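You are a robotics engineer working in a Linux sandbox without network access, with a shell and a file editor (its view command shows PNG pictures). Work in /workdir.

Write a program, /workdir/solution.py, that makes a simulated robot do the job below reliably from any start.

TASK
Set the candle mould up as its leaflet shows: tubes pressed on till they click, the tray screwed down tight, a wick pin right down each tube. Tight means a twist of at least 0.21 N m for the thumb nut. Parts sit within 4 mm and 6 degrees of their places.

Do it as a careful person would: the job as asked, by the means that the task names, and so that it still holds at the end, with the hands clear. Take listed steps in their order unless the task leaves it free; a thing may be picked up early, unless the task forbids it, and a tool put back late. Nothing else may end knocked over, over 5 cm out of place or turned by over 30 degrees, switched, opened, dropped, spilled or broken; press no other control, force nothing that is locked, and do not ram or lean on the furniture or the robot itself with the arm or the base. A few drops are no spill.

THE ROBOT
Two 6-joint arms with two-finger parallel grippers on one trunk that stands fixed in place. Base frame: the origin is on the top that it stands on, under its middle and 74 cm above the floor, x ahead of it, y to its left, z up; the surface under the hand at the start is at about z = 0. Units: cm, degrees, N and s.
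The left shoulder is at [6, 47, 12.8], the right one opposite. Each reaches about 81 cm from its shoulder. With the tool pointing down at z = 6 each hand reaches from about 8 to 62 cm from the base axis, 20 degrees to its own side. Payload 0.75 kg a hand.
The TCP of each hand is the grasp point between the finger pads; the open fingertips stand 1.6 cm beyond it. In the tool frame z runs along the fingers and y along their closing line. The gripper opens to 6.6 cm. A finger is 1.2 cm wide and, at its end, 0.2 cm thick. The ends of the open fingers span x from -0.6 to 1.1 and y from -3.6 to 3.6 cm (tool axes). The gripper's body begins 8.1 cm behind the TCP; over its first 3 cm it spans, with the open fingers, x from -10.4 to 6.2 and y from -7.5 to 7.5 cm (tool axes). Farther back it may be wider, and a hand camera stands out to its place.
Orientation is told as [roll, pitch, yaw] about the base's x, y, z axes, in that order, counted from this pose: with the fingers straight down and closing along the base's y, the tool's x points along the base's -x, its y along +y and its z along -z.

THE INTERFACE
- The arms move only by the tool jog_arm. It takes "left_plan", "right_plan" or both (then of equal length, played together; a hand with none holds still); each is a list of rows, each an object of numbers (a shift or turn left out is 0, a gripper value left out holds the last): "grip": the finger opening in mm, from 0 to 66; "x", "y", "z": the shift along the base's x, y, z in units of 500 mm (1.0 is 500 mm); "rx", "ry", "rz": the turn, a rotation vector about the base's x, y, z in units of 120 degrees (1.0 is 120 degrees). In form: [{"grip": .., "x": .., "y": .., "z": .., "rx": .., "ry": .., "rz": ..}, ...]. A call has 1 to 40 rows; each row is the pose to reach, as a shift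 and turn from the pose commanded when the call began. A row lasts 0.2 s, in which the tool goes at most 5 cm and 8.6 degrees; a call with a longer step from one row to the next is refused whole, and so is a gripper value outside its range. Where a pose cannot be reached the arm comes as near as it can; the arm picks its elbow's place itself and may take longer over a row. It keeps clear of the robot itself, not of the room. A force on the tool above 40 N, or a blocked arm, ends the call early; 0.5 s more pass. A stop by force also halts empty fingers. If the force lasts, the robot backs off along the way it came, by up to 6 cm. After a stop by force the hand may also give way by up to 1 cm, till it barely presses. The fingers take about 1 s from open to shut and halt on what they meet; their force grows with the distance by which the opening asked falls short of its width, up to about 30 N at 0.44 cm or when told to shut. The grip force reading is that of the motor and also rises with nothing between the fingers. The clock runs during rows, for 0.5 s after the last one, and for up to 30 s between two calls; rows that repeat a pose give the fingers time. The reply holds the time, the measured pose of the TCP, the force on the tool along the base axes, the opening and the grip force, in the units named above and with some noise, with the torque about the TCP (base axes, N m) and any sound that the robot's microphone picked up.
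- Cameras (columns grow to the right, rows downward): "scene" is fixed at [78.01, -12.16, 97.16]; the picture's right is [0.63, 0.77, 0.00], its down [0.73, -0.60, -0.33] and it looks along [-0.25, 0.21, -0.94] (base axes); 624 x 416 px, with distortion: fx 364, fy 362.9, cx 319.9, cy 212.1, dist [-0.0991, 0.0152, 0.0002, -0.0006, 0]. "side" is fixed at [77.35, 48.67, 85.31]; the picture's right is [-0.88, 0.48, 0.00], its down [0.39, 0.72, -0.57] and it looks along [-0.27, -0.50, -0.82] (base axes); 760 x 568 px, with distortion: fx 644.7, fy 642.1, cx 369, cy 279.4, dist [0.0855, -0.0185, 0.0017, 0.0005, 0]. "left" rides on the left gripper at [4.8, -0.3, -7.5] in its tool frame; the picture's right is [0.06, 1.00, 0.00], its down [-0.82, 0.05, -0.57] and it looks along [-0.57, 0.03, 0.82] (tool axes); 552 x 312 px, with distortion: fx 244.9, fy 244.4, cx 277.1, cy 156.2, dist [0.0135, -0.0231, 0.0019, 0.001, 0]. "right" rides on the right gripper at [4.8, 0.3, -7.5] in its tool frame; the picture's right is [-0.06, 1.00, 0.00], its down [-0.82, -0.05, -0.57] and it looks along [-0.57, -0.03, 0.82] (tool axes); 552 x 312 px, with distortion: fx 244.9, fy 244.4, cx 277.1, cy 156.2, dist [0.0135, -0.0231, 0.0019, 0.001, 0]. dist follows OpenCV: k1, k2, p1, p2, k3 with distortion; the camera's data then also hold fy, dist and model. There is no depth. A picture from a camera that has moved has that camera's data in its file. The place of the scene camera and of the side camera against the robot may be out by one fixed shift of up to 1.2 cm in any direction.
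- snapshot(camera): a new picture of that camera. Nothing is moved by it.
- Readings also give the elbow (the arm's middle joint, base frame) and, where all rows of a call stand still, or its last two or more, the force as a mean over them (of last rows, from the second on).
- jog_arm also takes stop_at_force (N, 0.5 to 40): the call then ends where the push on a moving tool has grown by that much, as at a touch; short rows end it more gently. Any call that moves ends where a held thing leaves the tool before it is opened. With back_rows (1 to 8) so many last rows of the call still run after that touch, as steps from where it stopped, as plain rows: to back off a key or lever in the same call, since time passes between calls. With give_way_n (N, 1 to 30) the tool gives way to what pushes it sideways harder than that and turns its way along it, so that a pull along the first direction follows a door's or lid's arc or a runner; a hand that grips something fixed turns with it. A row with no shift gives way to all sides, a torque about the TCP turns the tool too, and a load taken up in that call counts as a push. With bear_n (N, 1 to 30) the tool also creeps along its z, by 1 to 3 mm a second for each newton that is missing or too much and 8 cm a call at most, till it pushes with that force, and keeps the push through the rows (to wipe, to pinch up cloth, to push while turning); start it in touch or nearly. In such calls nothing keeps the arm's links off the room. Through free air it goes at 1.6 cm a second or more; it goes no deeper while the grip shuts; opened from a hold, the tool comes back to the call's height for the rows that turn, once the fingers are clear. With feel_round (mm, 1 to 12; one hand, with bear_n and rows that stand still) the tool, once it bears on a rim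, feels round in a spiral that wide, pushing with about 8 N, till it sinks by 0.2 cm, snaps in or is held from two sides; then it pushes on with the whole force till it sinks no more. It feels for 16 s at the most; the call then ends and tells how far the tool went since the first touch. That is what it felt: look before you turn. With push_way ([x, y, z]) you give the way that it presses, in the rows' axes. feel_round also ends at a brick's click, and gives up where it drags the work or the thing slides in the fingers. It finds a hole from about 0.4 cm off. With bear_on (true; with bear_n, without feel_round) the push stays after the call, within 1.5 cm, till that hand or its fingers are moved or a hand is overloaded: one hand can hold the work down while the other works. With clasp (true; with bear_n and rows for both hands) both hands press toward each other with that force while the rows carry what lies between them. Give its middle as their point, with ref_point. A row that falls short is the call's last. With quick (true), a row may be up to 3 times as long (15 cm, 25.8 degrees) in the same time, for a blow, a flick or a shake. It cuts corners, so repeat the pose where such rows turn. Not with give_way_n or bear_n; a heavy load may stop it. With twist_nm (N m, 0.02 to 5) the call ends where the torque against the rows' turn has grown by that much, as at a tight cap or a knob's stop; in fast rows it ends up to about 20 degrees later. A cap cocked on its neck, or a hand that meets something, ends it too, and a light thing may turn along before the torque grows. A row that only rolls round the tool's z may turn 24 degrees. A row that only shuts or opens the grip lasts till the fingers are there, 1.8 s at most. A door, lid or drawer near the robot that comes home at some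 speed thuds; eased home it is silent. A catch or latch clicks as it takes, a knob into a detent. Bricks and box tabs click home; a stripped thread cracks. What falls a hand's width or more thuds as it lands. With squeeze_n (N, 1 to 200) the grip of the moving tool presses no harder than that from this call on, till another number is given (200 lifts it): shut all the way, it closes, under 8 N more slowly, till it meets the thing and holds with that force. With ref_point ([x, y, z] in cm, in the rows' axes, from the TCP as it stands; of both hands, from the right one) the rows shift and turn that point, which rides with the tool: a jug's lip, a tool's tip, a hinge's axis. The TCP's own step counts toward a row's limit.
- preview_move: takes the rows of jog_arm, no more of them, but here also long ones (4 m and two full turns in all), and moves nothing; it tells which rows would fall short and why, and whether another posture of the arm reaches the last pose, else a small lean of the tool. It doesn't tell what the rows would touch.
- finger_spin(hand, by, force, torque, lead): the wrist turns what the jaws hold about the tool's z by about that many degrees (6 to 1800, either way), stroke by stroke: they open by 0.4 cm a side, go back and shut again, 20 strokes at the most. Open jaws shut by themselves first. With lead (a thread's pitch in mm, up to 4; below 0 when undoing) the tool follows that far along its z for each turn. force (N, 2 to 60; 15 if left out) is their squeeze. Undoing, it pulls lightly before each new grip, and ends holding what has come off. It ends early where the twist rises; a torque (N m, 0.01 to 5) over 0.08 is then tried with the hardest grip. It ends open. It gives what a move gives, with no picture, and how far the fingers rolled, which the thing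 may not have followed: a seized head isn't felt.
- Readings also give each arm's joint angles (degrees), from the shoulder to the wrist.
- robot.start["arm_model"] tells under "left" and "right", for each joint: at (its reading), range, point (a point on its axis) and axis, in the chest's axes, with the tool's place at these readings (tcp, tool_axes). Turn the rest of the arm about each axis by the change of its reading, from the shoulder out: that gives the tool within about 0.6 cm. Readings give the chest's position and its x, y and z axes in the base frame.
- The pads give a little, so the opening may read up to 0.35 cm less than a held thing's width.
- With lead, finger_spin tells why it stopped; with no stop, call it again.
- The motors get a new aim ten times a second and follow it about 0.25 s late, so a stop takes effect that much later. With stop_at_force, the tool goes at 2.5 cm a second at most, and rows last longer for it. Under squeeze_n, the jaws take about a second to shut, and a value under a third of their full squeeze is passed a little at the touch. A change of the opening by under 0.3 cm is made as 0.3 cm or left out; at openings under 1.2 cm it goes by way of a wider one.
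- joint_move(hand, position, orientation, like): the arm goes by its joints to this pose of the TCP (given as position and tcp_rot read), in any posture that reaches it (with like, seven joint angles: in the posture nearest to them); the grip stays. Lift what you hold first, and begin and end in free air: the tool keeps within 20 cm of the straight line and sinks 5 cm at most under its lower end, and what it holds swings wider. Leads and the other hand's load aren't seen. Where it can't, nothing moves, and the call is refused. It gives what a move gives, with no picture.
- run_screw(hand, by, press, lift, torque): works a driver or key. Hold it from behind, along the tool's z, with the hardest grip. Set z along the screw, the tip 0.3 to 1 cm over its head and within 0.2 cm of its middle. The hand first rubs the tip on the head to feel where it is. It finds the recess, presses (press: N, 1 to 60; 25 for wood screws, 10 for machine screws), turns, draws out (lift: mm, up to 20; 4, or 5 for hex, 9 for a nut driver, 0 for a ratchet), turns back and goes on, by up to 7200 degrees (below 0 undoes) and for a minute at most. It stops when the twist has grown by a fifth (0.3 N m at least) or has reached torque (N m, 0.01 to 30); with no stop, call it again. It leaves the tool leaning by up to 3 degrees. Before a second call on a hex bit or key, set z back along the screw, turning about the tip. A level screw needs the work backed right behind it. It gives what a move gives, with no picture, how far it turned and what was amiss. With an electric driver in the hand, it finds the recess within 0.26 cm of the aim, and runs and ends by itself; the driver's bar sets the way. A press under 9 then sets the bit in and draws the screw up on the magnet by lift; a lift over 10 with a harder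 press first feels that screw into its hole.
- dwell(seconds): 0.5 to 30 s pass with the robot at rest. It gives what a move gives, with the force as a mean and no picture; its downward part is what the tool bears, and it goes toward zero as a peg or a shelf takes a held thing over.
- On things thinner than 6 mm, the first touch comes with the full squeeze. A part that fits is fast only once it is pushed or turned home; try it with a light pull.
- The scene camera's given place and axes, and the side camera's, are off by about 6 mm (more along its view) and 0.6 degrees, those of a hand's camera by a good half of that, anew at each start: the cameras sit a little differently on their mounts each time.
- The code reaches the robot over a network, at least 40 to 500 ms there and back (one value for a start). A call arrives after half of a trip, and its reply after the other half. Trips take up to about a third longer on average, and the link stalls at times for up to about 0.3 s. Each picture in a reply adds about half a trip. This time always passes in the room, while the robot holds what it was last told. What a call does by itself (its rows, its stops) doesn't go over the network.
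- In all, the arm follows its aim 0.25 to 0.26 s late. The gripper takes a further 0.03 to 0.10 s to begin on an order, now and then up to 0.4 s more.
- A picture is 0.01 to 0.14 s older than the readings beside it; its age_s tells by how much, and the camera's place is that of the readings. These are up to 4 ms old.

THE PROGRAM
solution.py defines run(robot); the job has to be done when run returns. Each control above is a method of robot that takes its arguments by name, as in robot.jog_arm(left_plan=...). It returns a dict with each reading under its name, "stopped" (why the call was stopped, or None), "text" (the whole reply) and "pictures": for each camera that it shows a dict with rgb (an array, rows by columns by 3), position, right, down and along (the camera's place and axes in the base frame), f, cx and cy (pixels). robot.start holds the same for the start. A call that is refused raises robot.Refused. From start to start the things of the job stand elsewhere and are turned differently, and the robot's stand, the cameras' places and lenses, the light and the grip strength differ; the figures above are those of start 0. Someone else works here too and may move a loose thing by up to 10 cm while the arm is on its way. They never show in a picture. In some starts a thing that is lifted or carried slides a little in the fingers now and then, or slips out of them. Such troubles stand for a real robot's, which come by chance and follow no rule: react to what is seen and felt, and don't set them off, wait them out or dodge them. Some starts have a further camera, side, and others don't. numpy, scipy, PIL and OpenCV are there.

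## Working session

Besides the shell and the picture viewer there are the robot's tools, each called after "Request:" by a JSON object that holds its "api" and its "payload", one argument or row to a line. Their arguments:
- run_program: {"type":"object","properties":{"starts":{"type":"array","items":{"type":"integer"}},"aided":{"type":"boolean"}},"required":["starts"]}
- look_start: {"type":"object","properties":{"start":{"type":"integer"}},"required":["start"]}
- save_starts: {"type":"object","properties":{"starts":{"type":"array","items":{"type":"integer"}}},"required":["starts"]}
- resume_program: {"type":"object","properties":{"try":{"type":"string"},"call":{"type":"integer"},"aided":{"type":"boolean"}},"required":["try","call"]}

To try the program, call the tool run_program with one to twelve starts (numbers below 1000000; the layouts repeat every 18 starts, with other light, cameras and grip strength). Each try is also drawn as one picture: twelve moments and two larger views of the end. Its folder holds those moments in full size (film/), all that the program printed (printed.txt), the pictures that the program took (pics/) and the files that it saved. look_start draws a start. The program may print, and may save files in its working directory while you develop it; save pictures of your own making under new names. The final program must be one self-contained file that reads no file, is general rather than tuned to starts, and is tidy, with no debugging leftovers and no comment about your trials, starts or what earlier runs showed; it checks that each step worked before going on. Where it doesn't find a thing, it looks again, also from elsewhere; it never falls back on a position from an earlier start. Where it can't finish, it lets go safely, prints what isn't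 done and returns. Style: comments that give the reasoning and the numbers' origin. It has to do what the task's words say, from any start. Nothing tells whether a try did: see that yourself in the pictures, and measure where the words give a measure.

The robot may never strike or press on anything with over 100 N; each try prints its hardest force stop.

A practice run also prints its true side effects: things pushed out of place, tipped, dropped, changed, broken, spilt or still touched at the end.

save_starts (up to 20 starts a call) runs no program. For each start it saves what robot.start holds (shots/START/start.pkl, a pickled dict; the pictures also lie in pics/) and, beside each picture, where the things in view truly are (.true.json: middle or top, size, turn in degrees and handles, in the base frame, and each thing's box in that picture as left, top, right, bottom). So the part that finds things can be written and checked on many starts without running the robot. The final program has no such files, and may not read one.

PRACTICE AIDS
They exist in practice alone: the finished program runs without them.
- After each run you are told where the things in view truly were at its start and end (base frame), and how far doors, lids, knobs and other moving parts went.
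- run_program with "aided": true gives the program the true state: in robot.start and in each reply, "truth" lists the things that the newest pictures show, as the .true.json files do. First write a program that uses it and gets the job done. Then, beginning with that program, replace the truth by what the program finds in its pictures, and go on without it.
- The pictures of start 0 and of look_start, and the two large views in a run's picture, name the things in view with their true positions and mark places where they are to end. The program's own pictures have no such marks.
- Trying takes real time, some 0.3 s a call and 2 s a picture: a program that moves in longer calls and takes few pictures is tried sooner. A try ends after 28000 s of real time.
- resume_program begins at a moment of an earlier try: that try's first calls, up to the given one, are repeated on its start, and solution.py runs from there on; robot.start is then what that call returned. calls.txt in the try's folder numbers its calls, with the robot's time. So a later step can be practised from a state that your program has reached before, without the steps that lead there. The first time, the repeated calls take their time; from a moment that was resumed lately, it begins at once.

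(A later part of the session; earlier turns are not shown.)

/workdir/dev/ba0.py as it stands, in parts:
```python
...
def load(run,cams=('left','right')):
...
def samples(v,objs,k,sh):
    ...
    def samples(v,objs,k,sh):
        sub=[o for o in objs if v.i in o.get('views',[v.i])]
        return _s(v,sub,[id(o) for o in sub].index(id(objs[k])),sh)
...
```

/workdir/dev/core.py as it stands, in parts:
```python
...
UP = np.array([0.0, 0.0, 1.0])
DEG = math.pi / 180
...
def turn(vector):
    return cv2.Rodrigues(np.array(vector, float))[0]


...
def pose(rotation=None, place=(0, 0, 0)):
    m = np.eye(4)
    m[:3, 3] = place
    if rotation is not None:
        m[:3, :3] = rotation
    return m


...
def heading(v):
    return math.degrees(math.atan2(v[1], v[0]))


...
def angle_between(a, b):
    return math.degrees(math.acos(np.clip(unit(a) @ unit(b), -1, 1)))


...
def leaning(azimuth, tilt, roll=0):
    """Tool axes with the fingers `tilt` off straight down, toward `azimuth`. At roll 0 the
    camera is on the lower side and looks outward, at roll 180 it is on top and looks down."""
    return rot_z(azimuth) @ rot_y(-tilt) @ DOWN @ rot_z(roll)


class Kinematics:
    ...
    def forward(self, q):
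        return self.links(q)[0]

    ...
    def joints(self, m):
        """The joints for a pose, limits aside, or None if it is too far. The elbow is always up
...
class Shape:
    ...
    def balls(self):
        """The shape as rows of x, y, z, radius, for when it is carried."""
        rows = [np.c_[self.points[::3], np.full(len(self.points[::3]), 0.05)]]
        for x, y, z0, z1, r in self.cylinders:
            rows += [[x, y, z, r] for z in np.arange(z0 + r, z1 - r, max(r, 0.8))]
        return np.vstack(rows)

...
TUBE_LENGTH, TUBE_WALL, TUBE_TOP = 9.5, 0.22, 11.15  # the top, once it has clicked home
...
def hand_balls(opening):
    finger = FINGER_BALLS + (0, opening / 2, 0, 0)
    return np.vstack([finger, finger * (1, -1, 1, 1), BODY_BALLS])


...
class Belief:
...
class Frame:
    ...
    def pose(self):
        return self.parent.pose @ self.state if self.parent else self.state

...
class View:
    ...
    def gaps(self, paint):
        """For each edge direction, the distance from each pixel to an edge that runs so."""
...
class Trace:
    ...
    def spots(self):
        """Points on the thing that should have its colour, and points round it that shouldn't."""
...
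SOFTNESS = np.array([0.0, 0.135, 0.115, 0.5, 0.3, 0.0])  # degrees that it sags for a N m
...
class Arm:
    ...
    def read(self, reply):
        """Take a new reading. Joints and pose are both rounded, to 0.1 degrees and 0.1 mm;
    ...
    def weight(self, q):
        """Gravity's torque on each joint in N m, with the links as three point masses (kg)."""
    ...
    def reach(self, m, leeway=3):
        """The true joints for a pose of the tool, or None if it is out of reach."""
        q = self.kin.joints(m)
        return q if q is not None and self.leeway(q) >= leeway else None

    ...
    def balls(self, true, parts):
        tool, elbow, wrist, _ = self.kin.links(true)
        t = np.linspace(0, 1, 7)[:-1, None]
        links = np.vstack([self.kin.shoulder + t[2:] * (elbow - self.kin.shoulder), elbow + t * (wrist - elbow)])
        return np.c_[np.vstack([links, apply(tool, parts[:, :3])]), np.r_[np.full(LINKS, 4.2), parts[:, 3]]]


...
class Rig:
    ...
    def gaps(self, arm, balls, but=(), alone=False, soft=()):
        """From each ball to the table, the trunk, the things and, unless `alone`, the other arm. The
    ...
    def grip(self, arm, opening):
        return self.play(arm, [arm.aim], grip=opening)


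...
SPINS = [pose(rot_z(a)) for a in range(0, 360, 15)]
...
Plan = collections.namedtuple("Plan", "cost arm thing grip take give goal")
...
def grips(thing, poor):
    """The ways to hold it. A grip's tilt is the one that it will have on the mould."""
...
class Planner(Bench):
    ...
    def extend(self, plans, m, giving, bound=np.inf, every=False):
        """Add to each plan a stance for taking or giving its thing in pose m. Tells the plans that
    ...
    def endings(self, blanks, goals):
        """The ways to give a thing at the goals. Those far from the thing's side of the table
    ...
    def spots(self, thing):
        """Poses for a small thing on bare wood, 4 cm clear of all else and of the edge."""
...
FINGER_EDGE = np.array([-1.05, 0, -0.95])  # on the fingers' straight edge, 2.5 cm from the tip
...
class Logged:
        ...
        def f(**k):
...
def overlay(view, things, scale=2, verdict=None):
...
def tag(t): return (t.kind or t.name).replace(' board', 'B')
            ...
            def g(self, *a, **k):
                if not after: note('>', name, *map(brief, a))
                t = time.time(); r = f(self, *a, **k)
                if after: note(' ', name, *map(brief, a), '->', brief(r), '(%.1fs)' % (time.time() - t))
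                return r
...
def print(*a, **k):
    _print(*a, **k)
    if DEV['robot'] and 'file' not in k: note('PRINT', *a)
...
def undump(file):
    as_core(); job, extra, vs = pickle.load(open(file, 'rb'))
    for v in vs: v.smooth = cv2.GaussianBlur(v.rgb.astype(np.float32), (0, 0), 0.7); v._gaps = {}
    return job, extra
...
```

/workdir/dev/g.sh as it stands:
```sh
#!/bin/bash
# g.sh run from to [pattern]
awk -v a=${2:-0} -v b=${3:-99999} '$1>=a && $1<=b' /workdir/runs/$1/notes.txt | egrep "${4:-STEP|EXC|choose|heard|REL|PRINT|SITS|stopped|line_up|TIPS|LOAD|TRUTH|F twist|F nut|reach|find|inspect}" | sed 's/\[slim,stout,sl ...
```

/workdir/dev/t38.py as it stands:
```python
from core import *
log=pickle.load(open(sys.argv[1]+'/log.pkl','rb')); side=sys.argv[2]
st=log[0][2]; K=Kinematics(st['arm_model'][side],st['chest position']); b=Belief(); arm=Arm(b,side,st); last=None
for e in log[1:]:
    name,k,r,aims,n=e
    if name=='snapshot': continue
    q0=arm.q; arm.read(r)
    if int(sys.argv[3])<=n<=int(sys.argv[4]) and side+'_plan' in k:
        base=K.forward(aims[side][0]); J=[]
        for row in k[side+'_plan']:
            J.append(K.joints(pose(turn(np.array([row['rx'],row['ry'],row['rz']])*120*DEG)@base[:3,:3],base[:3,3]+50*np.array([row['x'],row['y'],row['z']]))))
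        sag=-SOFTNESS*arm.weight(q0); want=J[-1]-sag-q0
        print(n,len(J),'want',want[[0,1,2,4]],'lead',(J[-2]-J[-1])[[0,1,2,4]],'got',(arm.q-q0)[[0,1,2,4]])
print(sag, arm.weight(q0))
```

```bash
cd /workdir; grep -l "feel_round" dev/*.py runs/*/*.py 2>/dev/null | head; grep -l "bear_n" dev/[pq]*.py | head; cd dev; python3 t38.py ../runs/038_start20 left 586 627 | cut -c1-140 | head -30; python3 t38.py ../runs/038_start27 left 645 708 | cut -c1-140; python3 t40.py 038_start20 038_start27 | uniq | cut -c1-150 | grep -A7 left
```

```text
runs/016_start0/solution.py
runs/016_start1/solution.py
runs/016_start5/solution.py
590 4 want [ 0.   -0.   -0.34 -0.  ] lead [ 0.    0.   -0.93  0.  ] got [ 0.03 -0.09  0.11 -0.28]
591 4 want [ 0.   -0.   -0.22 -0.  ] lead [-0.   -0.   -1.09 -0.  ] got [ 0.   -0.02  0.11 -0.42]
592 4 want [ 0.   -0.   -0.37  0.52] lead [ 0.    0.   -1.22  0.68] got [-0.01  0.   -0.59  0.52]
593 4 want [0.   0.   0.   0.15] lead [-0.    0.   -0.    0.68] got [-0.    0.    0.14 -0.07]
594 4 want [ 0.  0. -0. -0.] lead [0. 0. 0. 0.] got [ 0.01 -0.01  0.16 -0.05]
597 4 want [ 0.   -0.   -0.   -0.12] lead [ 0.   -0.    0.    0.01] got [ 0.02 -0.01  0.06 -0.11]
598 4 want [ 0.  0. -0.  0.] lead [0. 0. 0. 0.] got [ 0.02  0.    0.02 -0.11]
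599 4 want [ 0. -0.  0. -0.] lead [ 0.  0.  0. -0.] got [-0.01 -0.01 -0.   -0.09]
600 4 want [0.   0.   0.   0.15] lead [ 0.    0.   -0.    0.77] got [ 0.02  0.04 -0.07  0.77]
601 4 want [-0.   -0.   -0.   -0.57] lead [ 0.   -0.    0.    0.01] got [ 0.   -0.08  0.44 -0.96]
604 4 want [ 0.   -0.   -0.54  0.67] lead [ 0.   -0.   -1.14  0.61] got [ 0.01 -0.   -0.09  0.29]
605 4 want [-0.   -0.   -0.46  0.37] lead [ 0.    0.   -1.3   0.76] got [ 0.   -0.02 -0.71  0.69]
606 4 want [ 0.   -0.    0.36 -0.59] lead [0.   0.   0.38 0.16] got [ 0.   -0.    0.21 -0.1 ]
607 4 want [-0.   -0.   -0.   -0.26] lead [0. 0. 0. 0.] got [-0.   -0.   -0.01  0.01]
608 4 want [ 0.   -0.   -0.   -0.26] lead [ 0.    0.    0.   -0.11] got [ 0.02 -0.   -0.02 -0.  ]
611 4 want [-0.   -0.    0.25 -0.55] lead [ 0.   -0.    0.43 -0.21] got [-0.    0.01  0.59 -0.72]
612 4 want [ 0.   -0.   -0.42  0.43] lead [ 0.   -0.   -1.19  0.63] got [ 0.02  0.   -0.88  0.61]
613 4 want [ 0.    0.    0.54 -0.46] lead [ 0.    0.    0.3  -0.14] got [-0.02  0.01  0.71 -0.26]
614 4 want [ 0.   -0.   -0.21 -0.  ] lead [-0.    0.   -1.03  0.  ] got [-0.   -0.04 -0.03 -0.4 ]
615 4 want [0.   0.   0.   0.19] lead [0.   0.   0.   0.56] got [0.01 0.03 0.16 0.17]
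618 4 want [ 0.   -0.   -0.26 -0.  ] lead [-0.   -0.   -1.11 -0.  ] got [-0.   -0.06 -0.2  -0.17]
619 4 want [0.  0.  0.  0.1] lead [0.   0.   0.   0.57] got [-0.01 -0.01  0.23  0.32]
620 4 want [-0.   -0.   -0.34 -0.  ] lead [-0.    0.   -1.13  0.  ] got [ 0.01 -0.02  0.11 -0.26]
621 4 want [-0.   -0.   -0.25 -0.  ] lead [ 0.    0.   -1.29  0.  ] got [-0.01 -0.   -0.76  0.04]
622 4 want [0.   0.   0.41 0.  ] lead [0.   0.   0.23 0.  ] got [-0.   -0.01  0.63 -0.11]
625 7 want [0.   0.81 0.   0.  ] lead [ 0.    1.23  0.   -0.  ] got [ 0.04  0.22 -0.02 -0.19]
[-0.   -1.4  -0.54  0.05 -0.15 -0.  ] [ 0.    2.62  4.22 -0.03  0.39  0.  ]
645 6 want [ 0.55 -2.06  5.71 -9.84] lead [ 0.13 -1.16  0.42 -0.25] got [ 0.53 -1.74  5.62 -9.49]
646 4 want [-0.   -0.   -0.75  0.71] lead [ 0.   -0.   -0.42  0.28] got [ 0.01  0.02 -0.82  0.8 ]
647 4 want [-0. -0. -0.  0.] lead [0. 0. 0. 0.] got [ 0.02  0.01 -0.04  0.06]
648 4 want [ 0.  0.  0. -0.] lead [0. 0. 0. 0.] got [-0.01 -0.02  0.02 -0.1 ]
649 4 want [ 0.  0.  0. -0.] lead [0. 0. 0. 0.] got [-0.01  0.01 -0.02 -0.01]
650 4 want [ 0.  0.  0. -0.] lead [-0. -0.  0. -0.] got [-0.01  0.01 -0.02 -0.01]
653 7 want [0.   0.89 0.   0.  ] lead [ 0.    1.17  0.   -0.  ] got [-0.05  0.34 -0.11 -0.1 ]
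656 6 want [ 0.   -0.53 -0.   -0.  ] lead [ 0.   -1.16  0.    0.  ] got [-0.01 -0.05 -0.02  0.06]
661 4 want [0.   0.   0.   0.48] lead [0.   0.   0.   0.24] got [ 0.01 -0.01 -0.07  0.73]
662 4 want [ 0.   -0.   -0.   -0.15] lead [ 0.    0.   -0.   -0.19] got [-0.   -0.01 -0.02 -0.06]
663 4 want [ 0. -0. -0.  0.] lead [ 0.  0. -0.  0.] got [ 0.01 -0.01 -0.05 -0.07]
664 4 want [ 0.  0.  0. -0.] lead [0. 0. 0. 0.] got [-0.14  0.04 -0.03 -0.05]
665 4 want [0.   0.   0.   0.21] lead [0.   0.   0.   0.15] got [-0.04  0.01 -0.04  0.28]
668 4 want [ 0. -0. -0.  0.] lead [ 0.  0.  0. -0.] got [-0.01 -0.02 -0.04 -0.03]
669 4 want [ 0.  0.  0. -0.] lead [0. 0. 0. 0.] got [-0.02 -0.01 -0.11  0.12]
670 4 want [-0. -0. -0.  0.] lead [0. 0. 0. 0.] got [-0.    0.02  0.02 -0.02]
671 4 want [ 0.  0.  0. -0.] lead [0. 0. 0. 0.] got [-0.01  0.   -0.05  0.19]
672 4 want [ 0. -0. -0.  0.] lead [-0.  0.  0.  0.] got [-0.01  0.03 -0.02 -0.02]
675 7 want [-0.    0.89  0.    0.  ] lead [ 0.    1.17  0.   -0.  ] got [-0.02  0.48 -0.25 -0.08]
678 6 want [ 0.   -0.53 -0.   -0.  ] lead [ 0.   -1.16  0.   -0.  ] got [-0.02 -0.03 -0.05  0.07]
683 4 want [ 0.   0.  -0.3  0.9] lead [ 0.   -0.   -0.39  0.11] got [-0.11 -0.01 -0.39  0.8 ]
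684 4 want [-0.    0.    0.    0.25] lead [0.   0.   0.   0.15] got [ 0.   -0.02 -0.    0.28]
685 4 want [ 0. -0.  0. -0.] lead [0. 0. 0. 0.] got [-0.02  0.01 -0.06  0.16]
686 4 want [ 0.   -0.   -0.   -0.11] lead [ 0.    0.    0.   -0.23] got [-0.03  0.04 -0.14 -0.08]
687 4 want [-0.    0.    0.32 -0.24] lead [ 0.    0.    0.58 -0.24] got [-0.05 -0.01  0.42 -0.37]
690 7 want [-0.    0.89  0.    0.  ] lead [ 0.    1.17  0.   -0.  ] got [-0.04  0.32 -0.15  0.03]
693 6 want [ 0.   -0.54 -0.   -0.  ] lead [ 0.   -1.17  0.    0.  ] got [-0.09  0.01 -0.18  0.17]
699 4 want [-0.    0.    0.    0.49] lead [ 0.    0.   -0.    0.14] got [-0.02 -0.   -0.02  0.18]
700 4 want [0.   0.   0.   0.34] lead [0.   0.   0.   0.26] got [-0.    0.04 -0.07  0.49]
701 4 want [ 0. -0.  0.  0.] lead [0. 0. 0. 0.] got [-0.01  0.   -0.04 -0.01]
702 4 want [-0. -0.  0.  0.] lead [ 0.  0.  0. -0.] got [-0.01  0.01 -0.04  0.01]
703 4 want [ 0. -0. -0.  0.] lead [0. 0. 0. 0.] got [-0.01 -0.05 -0.    0.03]
706 7 want [-0.    0.89  0.    0.  ] lead [0.   1.17 0.   0.  ] got [-0.03  0.48 -0.35  0.03]
[-0.   -1.29 -0.53  0.09 -0.11 -0.  ] [0.   2.69 4.22 0.03 0.4  0.  ]
038_start20 left
   JM
   3 285 [ 0.06  0.03 -0.01  0.04  0.05  0.07] rms 0.38 -> 0.36
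   287 361 [ 0.14 -0.07 -0.21 -0.04  0.11 -0.06] rms 0.43 -> 0.37
   363 412 [ 0.04 -0.13 -0.13 -0.01 -0.07  0.03] rms 0.37 -> 0.34
   413 463 [ 0.02 -0.14 -0.24  0.08 -0.06  0.04] rms 0.36 -> 0.33
   467 504 [-0.18 -0.06  0.25 -0.08 -0.08  0.09] rms 0.50 -> 0.47
   505 758 [-0.14  0.02 -0.06  0.02  0.12 -0.14] rms 0.56 -> 0.46
--
038_start27 left
   JM
   3 336 [ 0.03  0.03 -0.01 -0.02  0.04  0.01] rms 0.32 -> 0.31
   402 465 [ 0.12 -0.07 -0.24 -0.01  0.01 -0.16] rms 0.41 -> 0.36
   467 511 [-0.03 -0.02 -0.07  0.1   0.1  -0.06] rms 0.35 -> 0.34
   512 554 [-0.05 -0.02 -0.05  0.08  0.1  -0.  ] rms 0.41 -> 0.40
   558 592 [-0.06  0.    0.11 -0.03  0.02 -0.16] rms 0.40 -> 0.38
   593 749 [ 0.02 -0.01  0.08 -0.1   0.06 -0.19] rms 0.44 -> 0.40
```

```bash
cd /workdir; grep -n "feel_round" runs/016_start0/solution.py | cut -c1-220; grep -h "feel" runs/016_start*/notes.txt | cut -c1-420 | head -12; ls runs/038_start27/*.ck runs/038_start20/*.ck runs/038_start30/*.ck | xargs -n1 basename | tr '\n' ' '
```

```text
1860:        r = job.play(arm, [arm.aim] * 3, bear_n=28, feel_round=3, push_way=[0, 0, -1]); print(r['text'], r.keys())
  57   < jog_arm {'bear_n': 28, 'feel_round': 3, 'push_way': [0, 0, -1]} the right tool went since the first touch: [0.05, 0.03, -0.39]
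  57   < jog_arm {'bear_n': 28, 'feel_round': 3, 'push_way': [0, 0, -1]} the right tool went since the first touch: [0.01, 0.13, -0.33]
c0000.ck c0022.ck c0063.ck c0104.ck c0144.ck c0186.ck c0270.ck c0280.ck c0337.ck c0522.ck c0766.ck c0806.ck c1004.ck c1096.ck c1187.ck c1229.ck c1280.ck c0000.ck c0023.ck c0085.ck c0122.ck c0170.ck c0265.ck c0309.ck c0408.ck c0441.ck c0611.ck c0744.ck c0830.ck c0928.ck c1113.ck c1165.ck c1211.ck c1265.ck c0000.ck c0020.ck c0061.ck c0100.ck c0142.ck c0190.ck c0214.ck c0289.ck c0374.ck c0414.ck c0518.ck c0628.ck c0663.ck 
```

```bash
cd /workdir; for r in runs/037_start* runs/038_start*; do [ -f $r/notes.txt ] && awk '/line_up (left|right).*13\.1/{f=1;next} f==1&&/TIPS/{a=$0;f=2;next} f==2&&/TIPS/{sub(/.*TIPS/,"",a); b=$0; sub(/.*TIPS/,"",b); print substr(FILENAME,6,11), $1, a, "=>", b; f=0} /line_up/{f=0}' $r/notes.txt; done | sed 's/  */ /g' | cut -c1-120
```

```text
037_start3/ 306 [-0.03 0.04 1.14] tilt [ 0.03 -0.29] => [-0.06 0.02 0.1 ] tilt [-0.89 -1.36]
037_start3/ 521 [-0.05 0.02 1.23] tilt [-1.06 0.17] => [-0.02 -0.06 -0.02] tilt [0.3 0.13]
037_start6/ 325 [ 0.03 -0.02 1.1 ] tilt [-1.16 -0.28] => [-0.06 0.06 0.04] tilt [ 1.93 -3.02]
037_start6/ 547 [0.02 0.05 1.25] tilt [-0.68 0.52] => [-0.08 0.08 0.78] tilt [-1.53 -0.07]
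037_start6/ 561 [-0.02 0.01 1.19] tilt [ 0.94 -0.42] => [ 0.02 -0.02 -0.11] tilt [ 1.26 -0.76]
038_start18 350 [-0.04 0.01 1.14] tilt [-0.8 -0.02] => [-0.16 0.02 -0.04] tilt [ 0.48 -0.16]
038_start18 633 [-0.35 0.24 1.26] tilt [-3.12 -2.05] => [-0.53 0.18 0.97] tilt [-1.71 -1.59]
038_start18 649 [ 0. -0.01 1.12] tilt [-0.77 0.04] => [-0.14 -0.05 0.98] tilt [0.68 0.24]
038_start18 665 [-0.05 -0. 1.23] tilt [-0.63 0.06] => [-0.12 0. 0.92] tilt [0.5 0.29]
038_start18 679 [-0. -0.03 1.21] tilt [0.14 0.96] => [ 0. -0.04 0.25] tilt [-0.81 0.75]
038_start20 333 [0.03 0.01 1.26] tilt [-0.93 0.55] => [ 0.09 -0.02 0.16] tilt [-2.3 -0.14]
038_start20 584 [-0.02 -0.04 1.19] tilt [-2.03 -1.01] => [-0.01 -0.01 0.86] tilt [-3.95 -1.95]
038_start20 627 [-0.21 0.07 1.12] tilt [-3.29 -1.32] => [-0.24 0.02 0.91] tilt [-3.41 -1.18]
038_start20 670 [-0.07 0.01 0.97] tilt [-3.4 -2.04] => [-0.06 -0.04 0.89] tilt [-3.47 -2.05]
038_start20 713 [-0.18 0.09 1.05] tilt [-3. -2.29] => [-0.25 -0. 0.93] tilt [-2.91 -2.07]
038_start20 756 [-0.17 -0.01 1.1 ] tilt [-2.87 -1.5 ] => [-0.23 -0.06 0.92] tilt [-2.88 -1.56]
038_start20 802 [0.02 0.02 1.19] tilt [-0.58 -0.05] => [0.04 0.02 0.1 ] tilt [ 0.39 -0.03]
038_start25 432 [ 0.02 -0.03 1.19] tilt [-0.11 0.02] => [-0.03 0.01 0.13] tilt [-0.81 -0.93]
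038_start25 696 [-0.2 0.14 1.24] tilt [ 0.44 -0.44] => [-0.21 0.24 0.25] tilt [-0.07 -0.89]
038_start27 437 [-0.02 0.03 1.21] tilt [-0.34 -0.18] => [0.06 0.01 0.29] tilt [-1.11 -1.16]
038_start27 655 [-0.03 0.01 1.26] tilt [-0.51 -0.4 ] => [-0.13 -0.02 0.98] tilt [-0.58 -0.58]
038_start27 677 [-0.05 0.01 1.28] tilt [-1.54 -1.19] => [-0.15 -0.08 0.95] tilt [-1.8 -1.4]
038_start27 692 [-0.05 -0. 1.2 ] tilt [-0.93 -1.19] => [-0.13 -0.01 0.96] tilt [-1.02 -1.44]
038_start27 708 [-0.07 -0.03 1.2 ] tilt [-1.91 -1.56] => [-0.18 -0.12 0.93] tilt [-1.85 -1.6 ]
038_start27 736 [-0.05 0.01 1.21] tilt [-1.53 -1.56] => [-0.06 0.01 0.9 ] tilt [-1.57 -1.85]
038_start27 883 [-0.02 0.01 1.12] tilt [0.53 0.02] => [-0.08 0.06 0.69] tilt [ 0.72 -0.09]
038_start27 898 [ 0.02 -0.04 1.16] tilt [0.29 0.15] => [-0.08 -0.03 0.79] tilt [ 0.41 -0.12]
038_start27 924 [-0.03 0.02 1.11] tilt [ 0.01 -0.81] => [-0.05 0.04 -0. ] tilt [ 1.14 -0.33]
038_start30 487 [ 0.14 -0.25 1.27] tilt [6.16 5.2 ] => [ 0.05 -0.27 1.16] tilt [7.96 4.93]
038_start35 320 [-0.02 -0.03 1.23] tilt [-0.45 -0.9 ] => [0.02 0.02 0.25] tilt [-2.38 -3.54]
```

```bash
cd /workdir/dev; cat > t42.py <<'E'
from core import *
import glob
for run in sorted(glob.glob('../runs/038_start*')):
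  try: log=pickle.load(open(run+'/log.pkl','rb'))
  except Exception: continue
  for side in ('left','right'):
    st=log[0][2]; K=Kinematics(st['arm_model'][side],st['chest position']); b=Belief(); arm=Arm(b,side,st); D=[]
    for name,k,r,aims,n in log[1:]:
        if name=='snapshot': continue
        q0=arm.q; arm.read(r)
        if side+'_plan' in k and len(k[side+'_plan'])>4 and not r['stopped'] and n<330:
            base=K.forward(aims[side][0]); J=[K.joints(pose(turn(np.array([row['rx'],row['ry'],row['rz']])*120*DEG)@base[:3,:3],base[:3,3]+50*np.array([row['x'],row['y'],row['z']]))) for row in k[side+'_plan'][-2:]]
            if np.abs(J[0]-J[1]).max()>.1: D.append((np.sign((J[0]-J[1]).round(2)),arm.q-(J[1]+SOFTNESS*arm.weight(arm.q)),arm.weight(arm.q)))
    W,E_,G=map(np.array,zip(*D)); out=''
    for j in (1,2,4):
        for hi in ((0,1) if j==1 else (None,)):
            s=np.ones(len(W),bool) if hi is None else (G[:,1]>7)==hi
            out+=' | j%d%s '%(j,'' if hi is None else 'lh'[hi])+' '.join('%+.2f(%.2f)'%(np.median(E_[s&(W[:,j]==w),j]),1.5*np.median(np.abs(E_[s&(W[:,j]==w),j]-np.median(E_[s&(W[:,j]==w),j])))) if (s&(W[:,j]==w)).sum()>2 else '   --     ' for w in (-1,1))
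    print(run[-2:],side[0],len(W),out)
E
python3 t42.py
```

```text
18 l 29  | j1l +0.30(0.03) +0.30(0.22) | j1h +0.06(0.74) +0.37(0.22) | j2 -0.15(0.14) -0.13(0.17) | j4 +0.03(0.17) +0.16(0.36)
18 r 67  | j1l +0.22(0.28) +0.21(0.21) | j1h +0.24(0.38) +0.23(0.18) | j2 -0.15(0.41) +0.07(0.28) | j4 -0.06(0.18) +0.04(0.22)
20 l 32  | j1l +0.20(0.29) +1.00(0.15) | j1h +0.32(0.43) +0.19(0.37) | j2 -0.10(0.37) +0.18(0.42) | j4 -0.04(0.10) +0.16(0.25)
20 r 60  | j1l +0.15(0.25) +0.23(0.28) | j1h +0.33(0.12) +0.25(0.26) | j2 -0.07(0.15) +0.10(0.30) | j4 -0.08(0.20) +0.05(0.18)
22 l 10  | j1l    --      +0.58(0.82) | j1h    --      +0.21(0.13) | j2 -0.09(0.39) -0.21(0.05) | j4 -0.08(0.16) +0.09(0.12)
22 r 47  | j1l +0.12(0.08) +0.37(0.48) | j1h +0.17(0.75) +0.19(0.19) | j2 -0.06(0.17) -0.02(0.32) | j4 -0.14(0.27) -0.01(0.28)
25 l 23  | j1l +0.45(0.10)    --      | j1h -0.28(1.05) +0.31(0.15) | j2 -0.56(0.40) -0.22(0.41) | j4 -0.02(0.21) +0.27(0.28)
25 r 80  | j1l +0.35(0.15) +0.37(0.82) | j1h +0.37(0.27) +0.24(0.21) | j2 -0.12(0.28) +0.02(0.29) | j4 -0.06(0.27) +0.00(0.18)
27 l 24  | j1l +0.32(0.09) +0.35(0.61) | j1h -0.89(0.16) +0.05(0.13) | j2 -0.03(0.48) +0.01(0.22) | j4 -0.16(0.32) +0.04(0.19)
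27 r 64  | j1l +0.35(0.02) +0.65(0.76) | j1h +0.30(0.32) +0.21(0.24) | j2 -0.26(0.43) -0.18(0.21) | j4 +0.03(0.24) +0.08(0.26)
30 l 25  | j1l +0.20(0.13) +0.47(0.63) | j1h +0.46(0.57) +0.23(0.23) | j2 -0.22(0.57) -0.12(0.21) | j4 -0.03(0.21) -0.06(0.30)
30 r 69  | j1l +0.45(0.09) +0.14(0.04) | j1h +0.39(0.28) +0.25(0.13) | j2 -0.09(0.29) -0.05(0.23) | j4 -0.07(0.18) -0.03(0.23)
35 l 24  | j1l +0.03(0.16) +0.64(0.82) | j1h -0.57(0.84) +0.21(0.18) | j2 -0.12(0.35) +0.32(0.36) | j4 -0.05(0.08) +0.07(0.42)
35 r 77  | j1l +0.42(0.05) +0.33(0.38) | j1h +0.43(0.31) +0.27(0.29) | j2 -0.22(0.39) -0.11(0.30) | j4 -0.02(0.19) +0.12(0.12)
```

```bash
cd /workdir; W=200 dev/g.sh 038_start35 520 600 "STEP|choose|find|PRINT|hunt|inspect|take" | head -20; ls runs/038_start35/*.ck | xargs -n1 basename | tr '\n' ' '; ls runs/038_start35 | grep -v "\.ck\|\.pk"; ls runs/038_start35/o | awk -F_ '$1>520 && $1<545' | tr '\n' ' '
```

```text
 534 choose [nut,nut,nut] [@[-13.1 0. 13. ]] True -> None (0.6s)
 534 choose [nut,nut,nut] -> None (0.9s)
 534 > hunt [nut,nut,nut] [58.8 14.3 1.8] 
 539 find [nut] [41. 77. -4. 32.] -> [None] [' 0.15', ' 0.14', ' 0.11', ' 0.10', ' 0.10'] (3.7s)
 539 choose [nut,nut,nut] [@[-13.1 0. 13. ]] True -> None (0.7s)
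 539 choose [nut,nut,nut] -> None (1.1s)
 541 find [nut] [59. 95. -4. 32.] -> [None] [' 0.17', ' 0.17', ' 0.14', ' 0.14', ' 0.14'] (3.5s)
 541 choose [nut,nut,nut] [@[-13.1 0. 13. ]] True -> None (0.7s)
 541 choose [nut,nut,nut] -> None (1.0s)
 543 find [nut] [23. 59. -4. 32.] -> [None] [' 0.48', ' 0.43', ' 0.24', ' 0.17', ' 0.13'] (2.8s)
 543 choose [nut,nut,nut] [@[-13.1 0. 13. ]] True -> None (0.7s)
 543 choose [nut,nut,nut] -> None (1.0s)
 546 find [nut] [ 41. 77. -22. 14.] -> [None] [' 0.41', ' 0.37', ' 0.15', ' 0.14', ' 0.13'] (4.1s)
 546 choose [nut,nut,nut] [@[-13.1 0. 13. ]] True -> None (0.8s)
 546 choose [nut,nut,nut] -> None (1.2s)
 548 find [nut] [41. 77. 14. 50.] -> [None] [' 0.62', ' 0.56', ' 0.56', ' 0.46', ' 0.16'] (3.2s)
 548 choose [nut,nut,nut] [@[-13.1 0. 13. ]] True -> None (0.6s)
 548 choose [nut,nut,nut] -> None (0.9s)
 552 find [nut] [ 59. 95. -22. 14.] -> [None] [' 0.15', ' 0.15', ' 0.15', ' 0.12', ' 0.11'] (3.3s)
 552 choose [nut,nut,nut] [@[-13.1 0. 13. ]] True -> None (0.7s)
c0000.ck c0021.ck c0060.ck c0102.ck c0164.ck c0209.ck c0223.ck c0289.ck c0324.ck c0512.ck c0600.ck c0666.ck c0731.ck c0797.ck c0862.ck calls.txt
film
film.png
notes.txt
o
pics
printed.txt
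solution.py
0521_left.jpg 0528_left.jpg 0530_left.jpg 0535_scene.jpg 0536_side.jpg 0539_left.jpg 0541_left.jpg 0543_left.jpg 
```

```bash
cd /workdir; W=200 dev/g.sh 038_start35 512 535 "STEP|choose|find|PRINT|hunt|inspect|take|look" | head -20; cd dev; python3 - <<'E'
from core import *
import core
core.note=lambda *a:None
j,_=undump('../runs/038_start35/c0600.ck')
for t in j.things:
    if t.found: print(tag(t),t.place,t.pose[:3,2],heading(t.pose[:,0]))
print([s.pose[:3,3] for s in j.studs],[bool(s.thing) for s in j.studs])
nut=[n for n in j.nuts if n.found and n.parent is None][0]
for poor in (0,1):
  blanks=[Plan(g.cost,a,nut,g,None,None,None) for a in j.arms.values() for g in grips(nut,poor)]
  e=j.endings(blanks,[j.studs[0]]); print([(p.arm.side[0],round(p.cost,1),round(angle_between(p.grip.pose[:3,2],-UP))) for p in e])
  b=j.extend(blanks,nut.pose,False,every=True); print([(p.arm.side[0],round(p.cost,1),round(angle_between(p.grip.pose[:3,2],-UP))) for p in b])
print(len(j.spots(nut)),np.array([m[:2,3] for m in j.spots(nut)]).tolist())
cv2.imwrite('../view/a.png',overlay(j.samples['scene'],j.things,1))
E
```

```text
 512 look left foot 0.66 tray 0.90 pinB 0.93 nut 0.56
 512 STEP not both nuts are on
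 512 > hunt [nut,nut,nut] [56.9 23.3 -0. ] 
 513 look scene foot 0.85 tray 0.80 tubeB 0.88 pinB 0.79
 514 look side foot 0.73 tray 0.80 tubeB 0.95 pinB 0.91
 517 look left foot 0.70 tray 1.00 pinB 0.95
 517 find [nut,nut] [39. 75. 5. 41.] -> ['[58.8 14.33 1.77]/179', None] [' 0.61', ' 0.59', ' 0.59', ' 0.59'] (3.2s)
 517 choose [nut,nut,nut] -> Plan(30.1 left nut take 5.4 [58.8 14.33 3.06]/19 give 2.4 [60.98 40.02 2.09]/20) goal @[61. 40. 0.8] (1.7s)
 517 > take Plan(30.1 left nut take 5.4 [58.8 14.33 3.06]/19 give 2.4 [60.98 40.02 2.09]/20) goal @[61. 40. 0.8]
 519 look left pinB 0.96
 519 inspect left nut -> nut (1.0s)
 521 look left pinB 0.89 nut 0.77
 528 look left pinB 0.96 nut 0.71
 530 look left pinB 1.00 nut 0.71
 534 choose [nut,nut,nut] [@[-13.1 0. 13. ]] True -> None (0.6s)
 534 choose [nut,nut,nut] -> None (0.9s)
 534 > hunt [nut,nut,nut] [58.8 14.3 1.8] 
 535 look scene foot 0.82 tray 0.78 tubeB 0.88 pinB 0.84
leaflet [35.61 -0.04 -0.  ] [-0.5  -0.07  0.87] 98.09807785760292
foot [44.11 -3.39  0.03] [-0. -0.  1.] 89.82144270056479
tray [44.02 -3.42 11.22] [-0.01  0.    1.  ] 89.98562047377348
tubeB [ 54.19 -30.03  -0.02] [-0.  0.  1.] 90.92439434893522
pinB [56.86 23.29  0.  ] [0. 0. 1.] 80.51467521543022
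slim [44.13  4.46  6.44] [-0. -0.  1.] 89.82144270056479
stout [44.1  -6.23  6.43] [-0. -0.  1.] 89.82144270056479
slim [ 44.08 -11.24   6.47] [-0.  0.  1.] 89.8212573387628
stout [44.11 -0.57  6.44] [-0. -0.  1.] 89.82144270056479
nut [60.76 40.07  0.37] [ 0.01 -0.    1.  ] -15.769338739931635
nut [44.15  9.7  12.24] [-0. -0.  1.] 89.82144270056477
pin [51.33 17.53  0.9 ] [0. 0. 1.] 80.51467521543022
pin [52.05 21.87  0.9 ] [0. 0. 1.] 80.51467521543022
pin [52.78 26.21  0.9 ] [0. 0. 1.] 80.51467521543022
pin [53.5  30.54  0.9 ] [0. 0. 1.] 80.51467521543022
[array([ 44.06, -16.5 ,  13.03]), array([44.15,  9.7 , 12.24])] [False, True]
[('r', np.float64(0.0), 0), ('r', np.float64(0.0), 0), ('r', np.float64(0.1), 10), ('r', np.float64(0.1), 10), ('r', np.float64(0.4), 20), ('r', np.float64(0.4), 20), ('r', np.float64(1.0), 30), ('r', np.float64(1.0), 30), ('r', np.float64(1.8), 40), ('r', np.float64(1.8), 40), ('r', np.float64(2.8), 50), ('r', np.float64(2.8), 50), ('r', np.float64(4.0), 60), ('r', np.float64(4.0), 60), ('r', np.float64(5.4), 70), ('r', np.float64(5.4), 70), ('l', np.float64(12.4), 60)]
[]
[('r', np.float64(0.0), 0), ('r', np.float64(0.0), 0), ('r', np.float64(0.1), 10), ('r', np.float64(0.1), 10), ('r', np.float64(0.4), 20), ('r', np.float64(0.4), 20), ('r', np.float64(1.0), 30), ('r', np.float64(1.0), 30), ('r', np.float64(1.8), 40), ('r', np.float64(1.8), 40), ('r', np.float64(2.8), 50), ('r', np.float64(2.8), 50), ('r', np.float64(4.0), 60), ('r', np.float64(4.0), 60), ('r', np.float64(5.4), 70), ('r', np.float64(5.4), 70), ('l', np.float64(12.4), 60)]
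[]
69 [[31.0, 45.0], [26.0, 50.0], [41.0, 30.0], [66.0, 5.0], [61.0, 5.0], [26.0, -50.0], [56.0, 0.0], [26.0, -40.0], [56.0, -5.0], [66.0, 10.0], [26.0, 45.0], [66.0, -10.0], [31.0, 35.0], [36.0, -40.0], [41.0, -35.0], [66.0, -5.0], [26.0, 35.0], [36.0, 35.0], [31.0, -40.0], [51.0, -45.0], [66.0, -45.0], [36.0, -50.0], [56.0, -50.0], [31.0, 30.0], [56.0, -45.0], [36.0, 45.0], [66.0, 35.0], [41.0, 20.0], [31.0, 25.0], [31.0, -45.0], [66.0, 0.0], [36.0, 30.0], [26.0, 40.0], [66.0, -15.0], [41.0, -40.0], [56.0, 5.0], [41.0, 45.0], [56.0, -10.0], [61.0, -15.0], [41.0, 35.0], [61.0, 0.0], [26.0, 30.0], [36.0, 40.0], [41.0, -45.0], [36.0, -35.0], [26.0, -45.0], [61.0, -45.0], [61.0, -10.0], [36.0, 25.0], [31.0, -50.0], [31.0, -35.0], [31.0, 50.0], [46.0, 40.0], [46.0, -50.0], [41.0, 25.0], [66.0, 40.0], [61.0, -5.0], [46.0, 35.0], [41.0, -30.0], [41.0, 40.0], [66.0, -50.0], [36.0, -30.0], [31.0, 40.0], [61.0, -50.0], [56.0, -15.0], [51.0, -50.0], [41.0, -50.0], [46.0, -45.0], [36.0, -45.0]]
```

View /workdir/view/a.png

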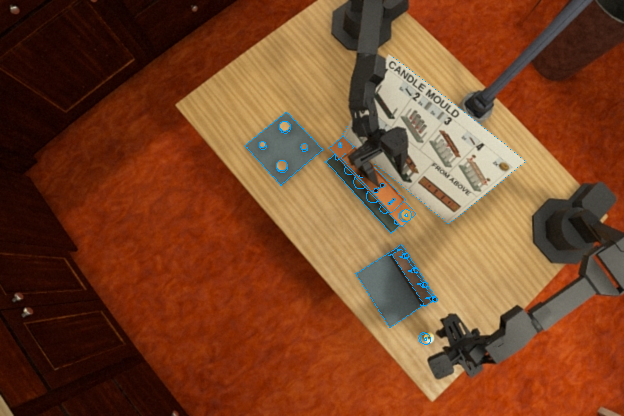

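```bash
cd /workdir; W=170 dev/g.sh 038_start22 140 178 "STEP|choose|push|REL|PRINT|heard" | head -20; cd dev; python3 - <<'E'
from core import *
import core,glob
core.note=lambda *a:None
j,_=undump(sorted(glob.glob('../runs/038_start22/c01*.ck'))[-1])
for t in j.things:
    if t.found and t.name!='pin': print(tag(t),t.place,t.pose[:3,2],heading(t.pose[:,0]))
seat=[s for s in j.seats if s.thing and not s.fast][0]; tube=seat.thing; top=pose(None,tube.place+UP*(TUBE_LENGTH/2+.8))
for tilt in (69,60,50,78):
  for arm in j.arms.values():
    out=[]
    for a,spin in zip(range(0,360,15),SPINS):
        m=top@spin@pose(leaning(0,tilt,180))@pose(None,-FINGER_EDGE); q=arm.reach(m)
        if q is not None:
            B=arm.balls(q,hand_balls(.6)); g=j.gaps(arm,B,[tube],alone=True); out.append('%d e%.0f w%.0f g%.1f@%d'%(a,q[2],q[4],g.min(),g.argmin()))
    print(tilt,arm.side,out)
E
```

```text
 163 push 4 F [ 1.5 -0.6 8.9] d [-0.01 0. -0.01] q-q* [ 0.01 0.01 -0.09 -0.31 -0.03 0.1 ] extra [-0. 0. -0. -0. 0. 0.]
 164 push 7 F [ 0.7 -0.4 12. ] d [-0. 0.01 -0.02] q-q* [ 0.01 0.01 -0.08 -0.23 -0.04 0.19] extra [-0.01 0. 0.06 0.2 0.02 -0.07]
 165 push 10 F [-0.4 0.9 13.1] d [-0.01 -0.01 -0.03] q-q* [ 0. -0.01 -0.09 -0.36 -0.03 0.21] extra [-0.01 0. 0.11 0.34 0.04 -0.2 ]
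 166 push 13 F [ 3.9 4.4 16.4] d [-0.02 -0.01 -0.04] q-q* [ 0.02 -0.03 -0.07 -0.44 -0.06 0.07] extra [-0.02 0.02 0.16 0.56 0.06 -0.34]
 167 push 16 F [ 2.6 2.3 18.3] d [-0.04 -0.02 -0.05] q-q* [ 0.02 -0.07 -0.02 -0.44 -0.07 -0.03] extra [-0.03 0.04 0.21 0.84 0.1 -0.39]
 168 push 19 F [ 2.3 1.9 18.6] d [-0.06 -0.2 -0.41] q-q* [ 0.08 -0.13 0.31 -0.79 -0.73 -0. ] extra [-0.04 0.09 0.22 1.11 0.14 -0.39]
 169 push 0 F [-8.7 -6.3 2. ] d [-0.05 -0.12 -0.25] q-q* [-0.01 -0.46 0.17 -0.74 -0.26 0.41] extra [-0. 0. 0. 0. 0. -0.]
 173 REL slim [0.13 0.27 0.33] tilt [0.35 0.86]
 177 REL slim [ 0.1 -0.08 0.16] tilt [ 0.39 -0.25]
 177 STEP a tube hasn't clicked
 177 PRINT Trouble: no hand gets onto the tube's rim
 177 STEP a tube hasn't clicked
 177 PRINT Trouble: no hand gets onto the tube's rim
 177 STEP a tube hasn't clicked
 177 PRINT Trouble: no hand gets onto the tube's rim
 177 STEP a tube hasn't clicked
 177 PRINT Trouble: no hand gets onto the tube's rim
 177 STEP a tube hasn't clicked
 177 PRINT Trouble: no hand gets onto the tube's rim
 177 STEP a tube hasn't clicked
leaflet [36.17 11.72 -0.  ] [-0.5  -0.02  0.87] 92.5199956762901
foot [45.1   6.01  0.02] [-0.  0.  1.] 83.0900155709675
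tray [61.26  8.98 -0.01] [0. 0. 1.] 88.03233362514595
tubeB [ 54.41 -21.99  -0.01] [-0.  0.  1.] 104.43343151420348
pinB [55.39 36.27 -0.  ] [-0.  0.  1.] 86.55491822160704
slim [44.15 -1.79  6.42] [-0.  0.  1.] 83.09001557096748
stout [45.44  8.82  6.42] [-0.  0.  1.] 83.09001557096751
slim [49.19 -9.7   1.34] [ 0.97  0.24 -0.  ] -154.3572681483978
stout [44.74  3.2   6.48] [ 0. -0.  1.] 83.090028456316
69 left ['0 e66 w62 g-4.1@8', '15 e44 w80 g-3.8@8', '240 e42 w81 g-1.6@3', '255 e65 w63 g-2.1@53', '270 e79 w46 g-2.2@52', '285 e89 w29 g-0.1@52', '300 e94 w15 g0.7@34', '315 e94 w15 g0.1@7', '330 e89 w29 g-1.9@7', '345 e80 w45 g-3.5@7']
69 right ['0 e79 w59 g-4.1@8', '15 e91 w43 g-3.1@9', '30 e98 w28 g-1.2@52', '45 e102 w17 g-0.7@22', '60 e101 w20 g-1.2@22', '75 e96 w33 g-0.3@22', '90 e87 w49 g-0.2@36', '105 e74 w65 g-1.2@36', '120 e55 w82 g-0.8@36', '330 e36 w94 g-3.8@8', '345 e62 w76 g-4.2@8']
60 left ['0 e62 w62 g-3.3@6', '15 e40 w81 g-4.0@7', '240 e38 w82 g-2.0@3', '255 e61 w62 g-1.7@53', '270 e75 w45 g-1.7@52', '285 e84 w27 g0.2@52', '330 e84 w26 g-0.6@7', '345 e75 w44 g-2.0@7']
60 right ['0 e75 w57 g-2.4@8', '15 e86 w40 g-1.2@52', '30 e94 w23 g-0.5@52', '75 e92 w29 g0.2@22', '90 e83 w46 g0.2@36', '105 e70 w63 g-0.4@36', '120 e53 w81 g-0.3@36', '330 e34 w93 g-3.8@7', '345 e60 w74 g-3.2@7']
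50 left ['0 e55 w64 g-2.4@6', '15 e32 w83 g-3.9@6', '240 e31 w84 g-2.7@3', '255 e54 w65 g-1.7@3', '270 e68 w48 g-0.7@3', '285 e76 w33 g0.6@52', '300 e80 w21 g1.4@34', '315 e80 w21 g1.5@34', '330 e76 w32 g0.9@6', '345 e68 w47 g-0.5@6']
50 right ['0 e70 w58 g-0.3@53', '15 e80 w42 g-0.2@52', '30 e87 w27 g0.5@52', '45 e89 w16 g0.4@22', '60 e89 w19 g0.3@25', '75 e85 w32 g0.2@25', '90 e77 w48 g0.2@11', '105 e65 w64 g0.3@11', '120 e49 w81 g0.4@36', '330 e31 w94 g-2.0@7', '345 e55 w75 g-1.4@7']
78 left ['0 e69 w65 g-2.9@9', '15 e46 w82 g-3.1@60', '240 e45 w83 g-1.4@3', '255 e68 w66 g-2.8@53', '270 e83 w51 g-2.9@52', '285 e92 w37 g-0.5@52', '300 e97 w28 g0.0@36', '315 e97 w28 g-1.0@6', '330 e93 w37 g-3.1@7', '345 e83 w50 g-3.8@9']
78 right ['0 e81 w64 g-2.8@9', '15 e94 w50 g-3.3@9', '30 e102 w38 g-2.4@60', '45 e106 w31 g-0.8@22', '60 e105 w33 g-1.8@22', '75 e99 w42 g-0.5@22', '90 e90 w54 g-0.4@36', '105 e76 w69 g-1.7@36', '120 e57 w84 g-0.9@36', '330 e37 w96 g-4.1@9', '345 e64 w79 g-3.5@60']
```

```bash
cd /workdir; ls runs/038_start27/o | awk -F_ '$1>=671 && $1<=678' | tr '\n' ' '; python3 - <<'E'
import cv2,numpy as np,glob
fs=['0673_right','0674_left','0676_right','0677_left']
ims=[cv2.imread(f'runs/038_start27/o/{f}.jpg') for f in fs]
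print([i.shape for i in ims])
out=np.vstack([np.hstack([i[130:480,330:800] for i in ims[:2]]),np.hstack([i[130:480,330:800] for i in ims[2:]])])
cv2.imwrite('view/a.png',out)
E
```

```text
0673_right.jpg 0674_left.jpg 0676_right.jpg 0677_left.jpg [(624, 1104, 3), (624, 1104, 3), (624, 1104, 3), (624, 1104, 3)]
```

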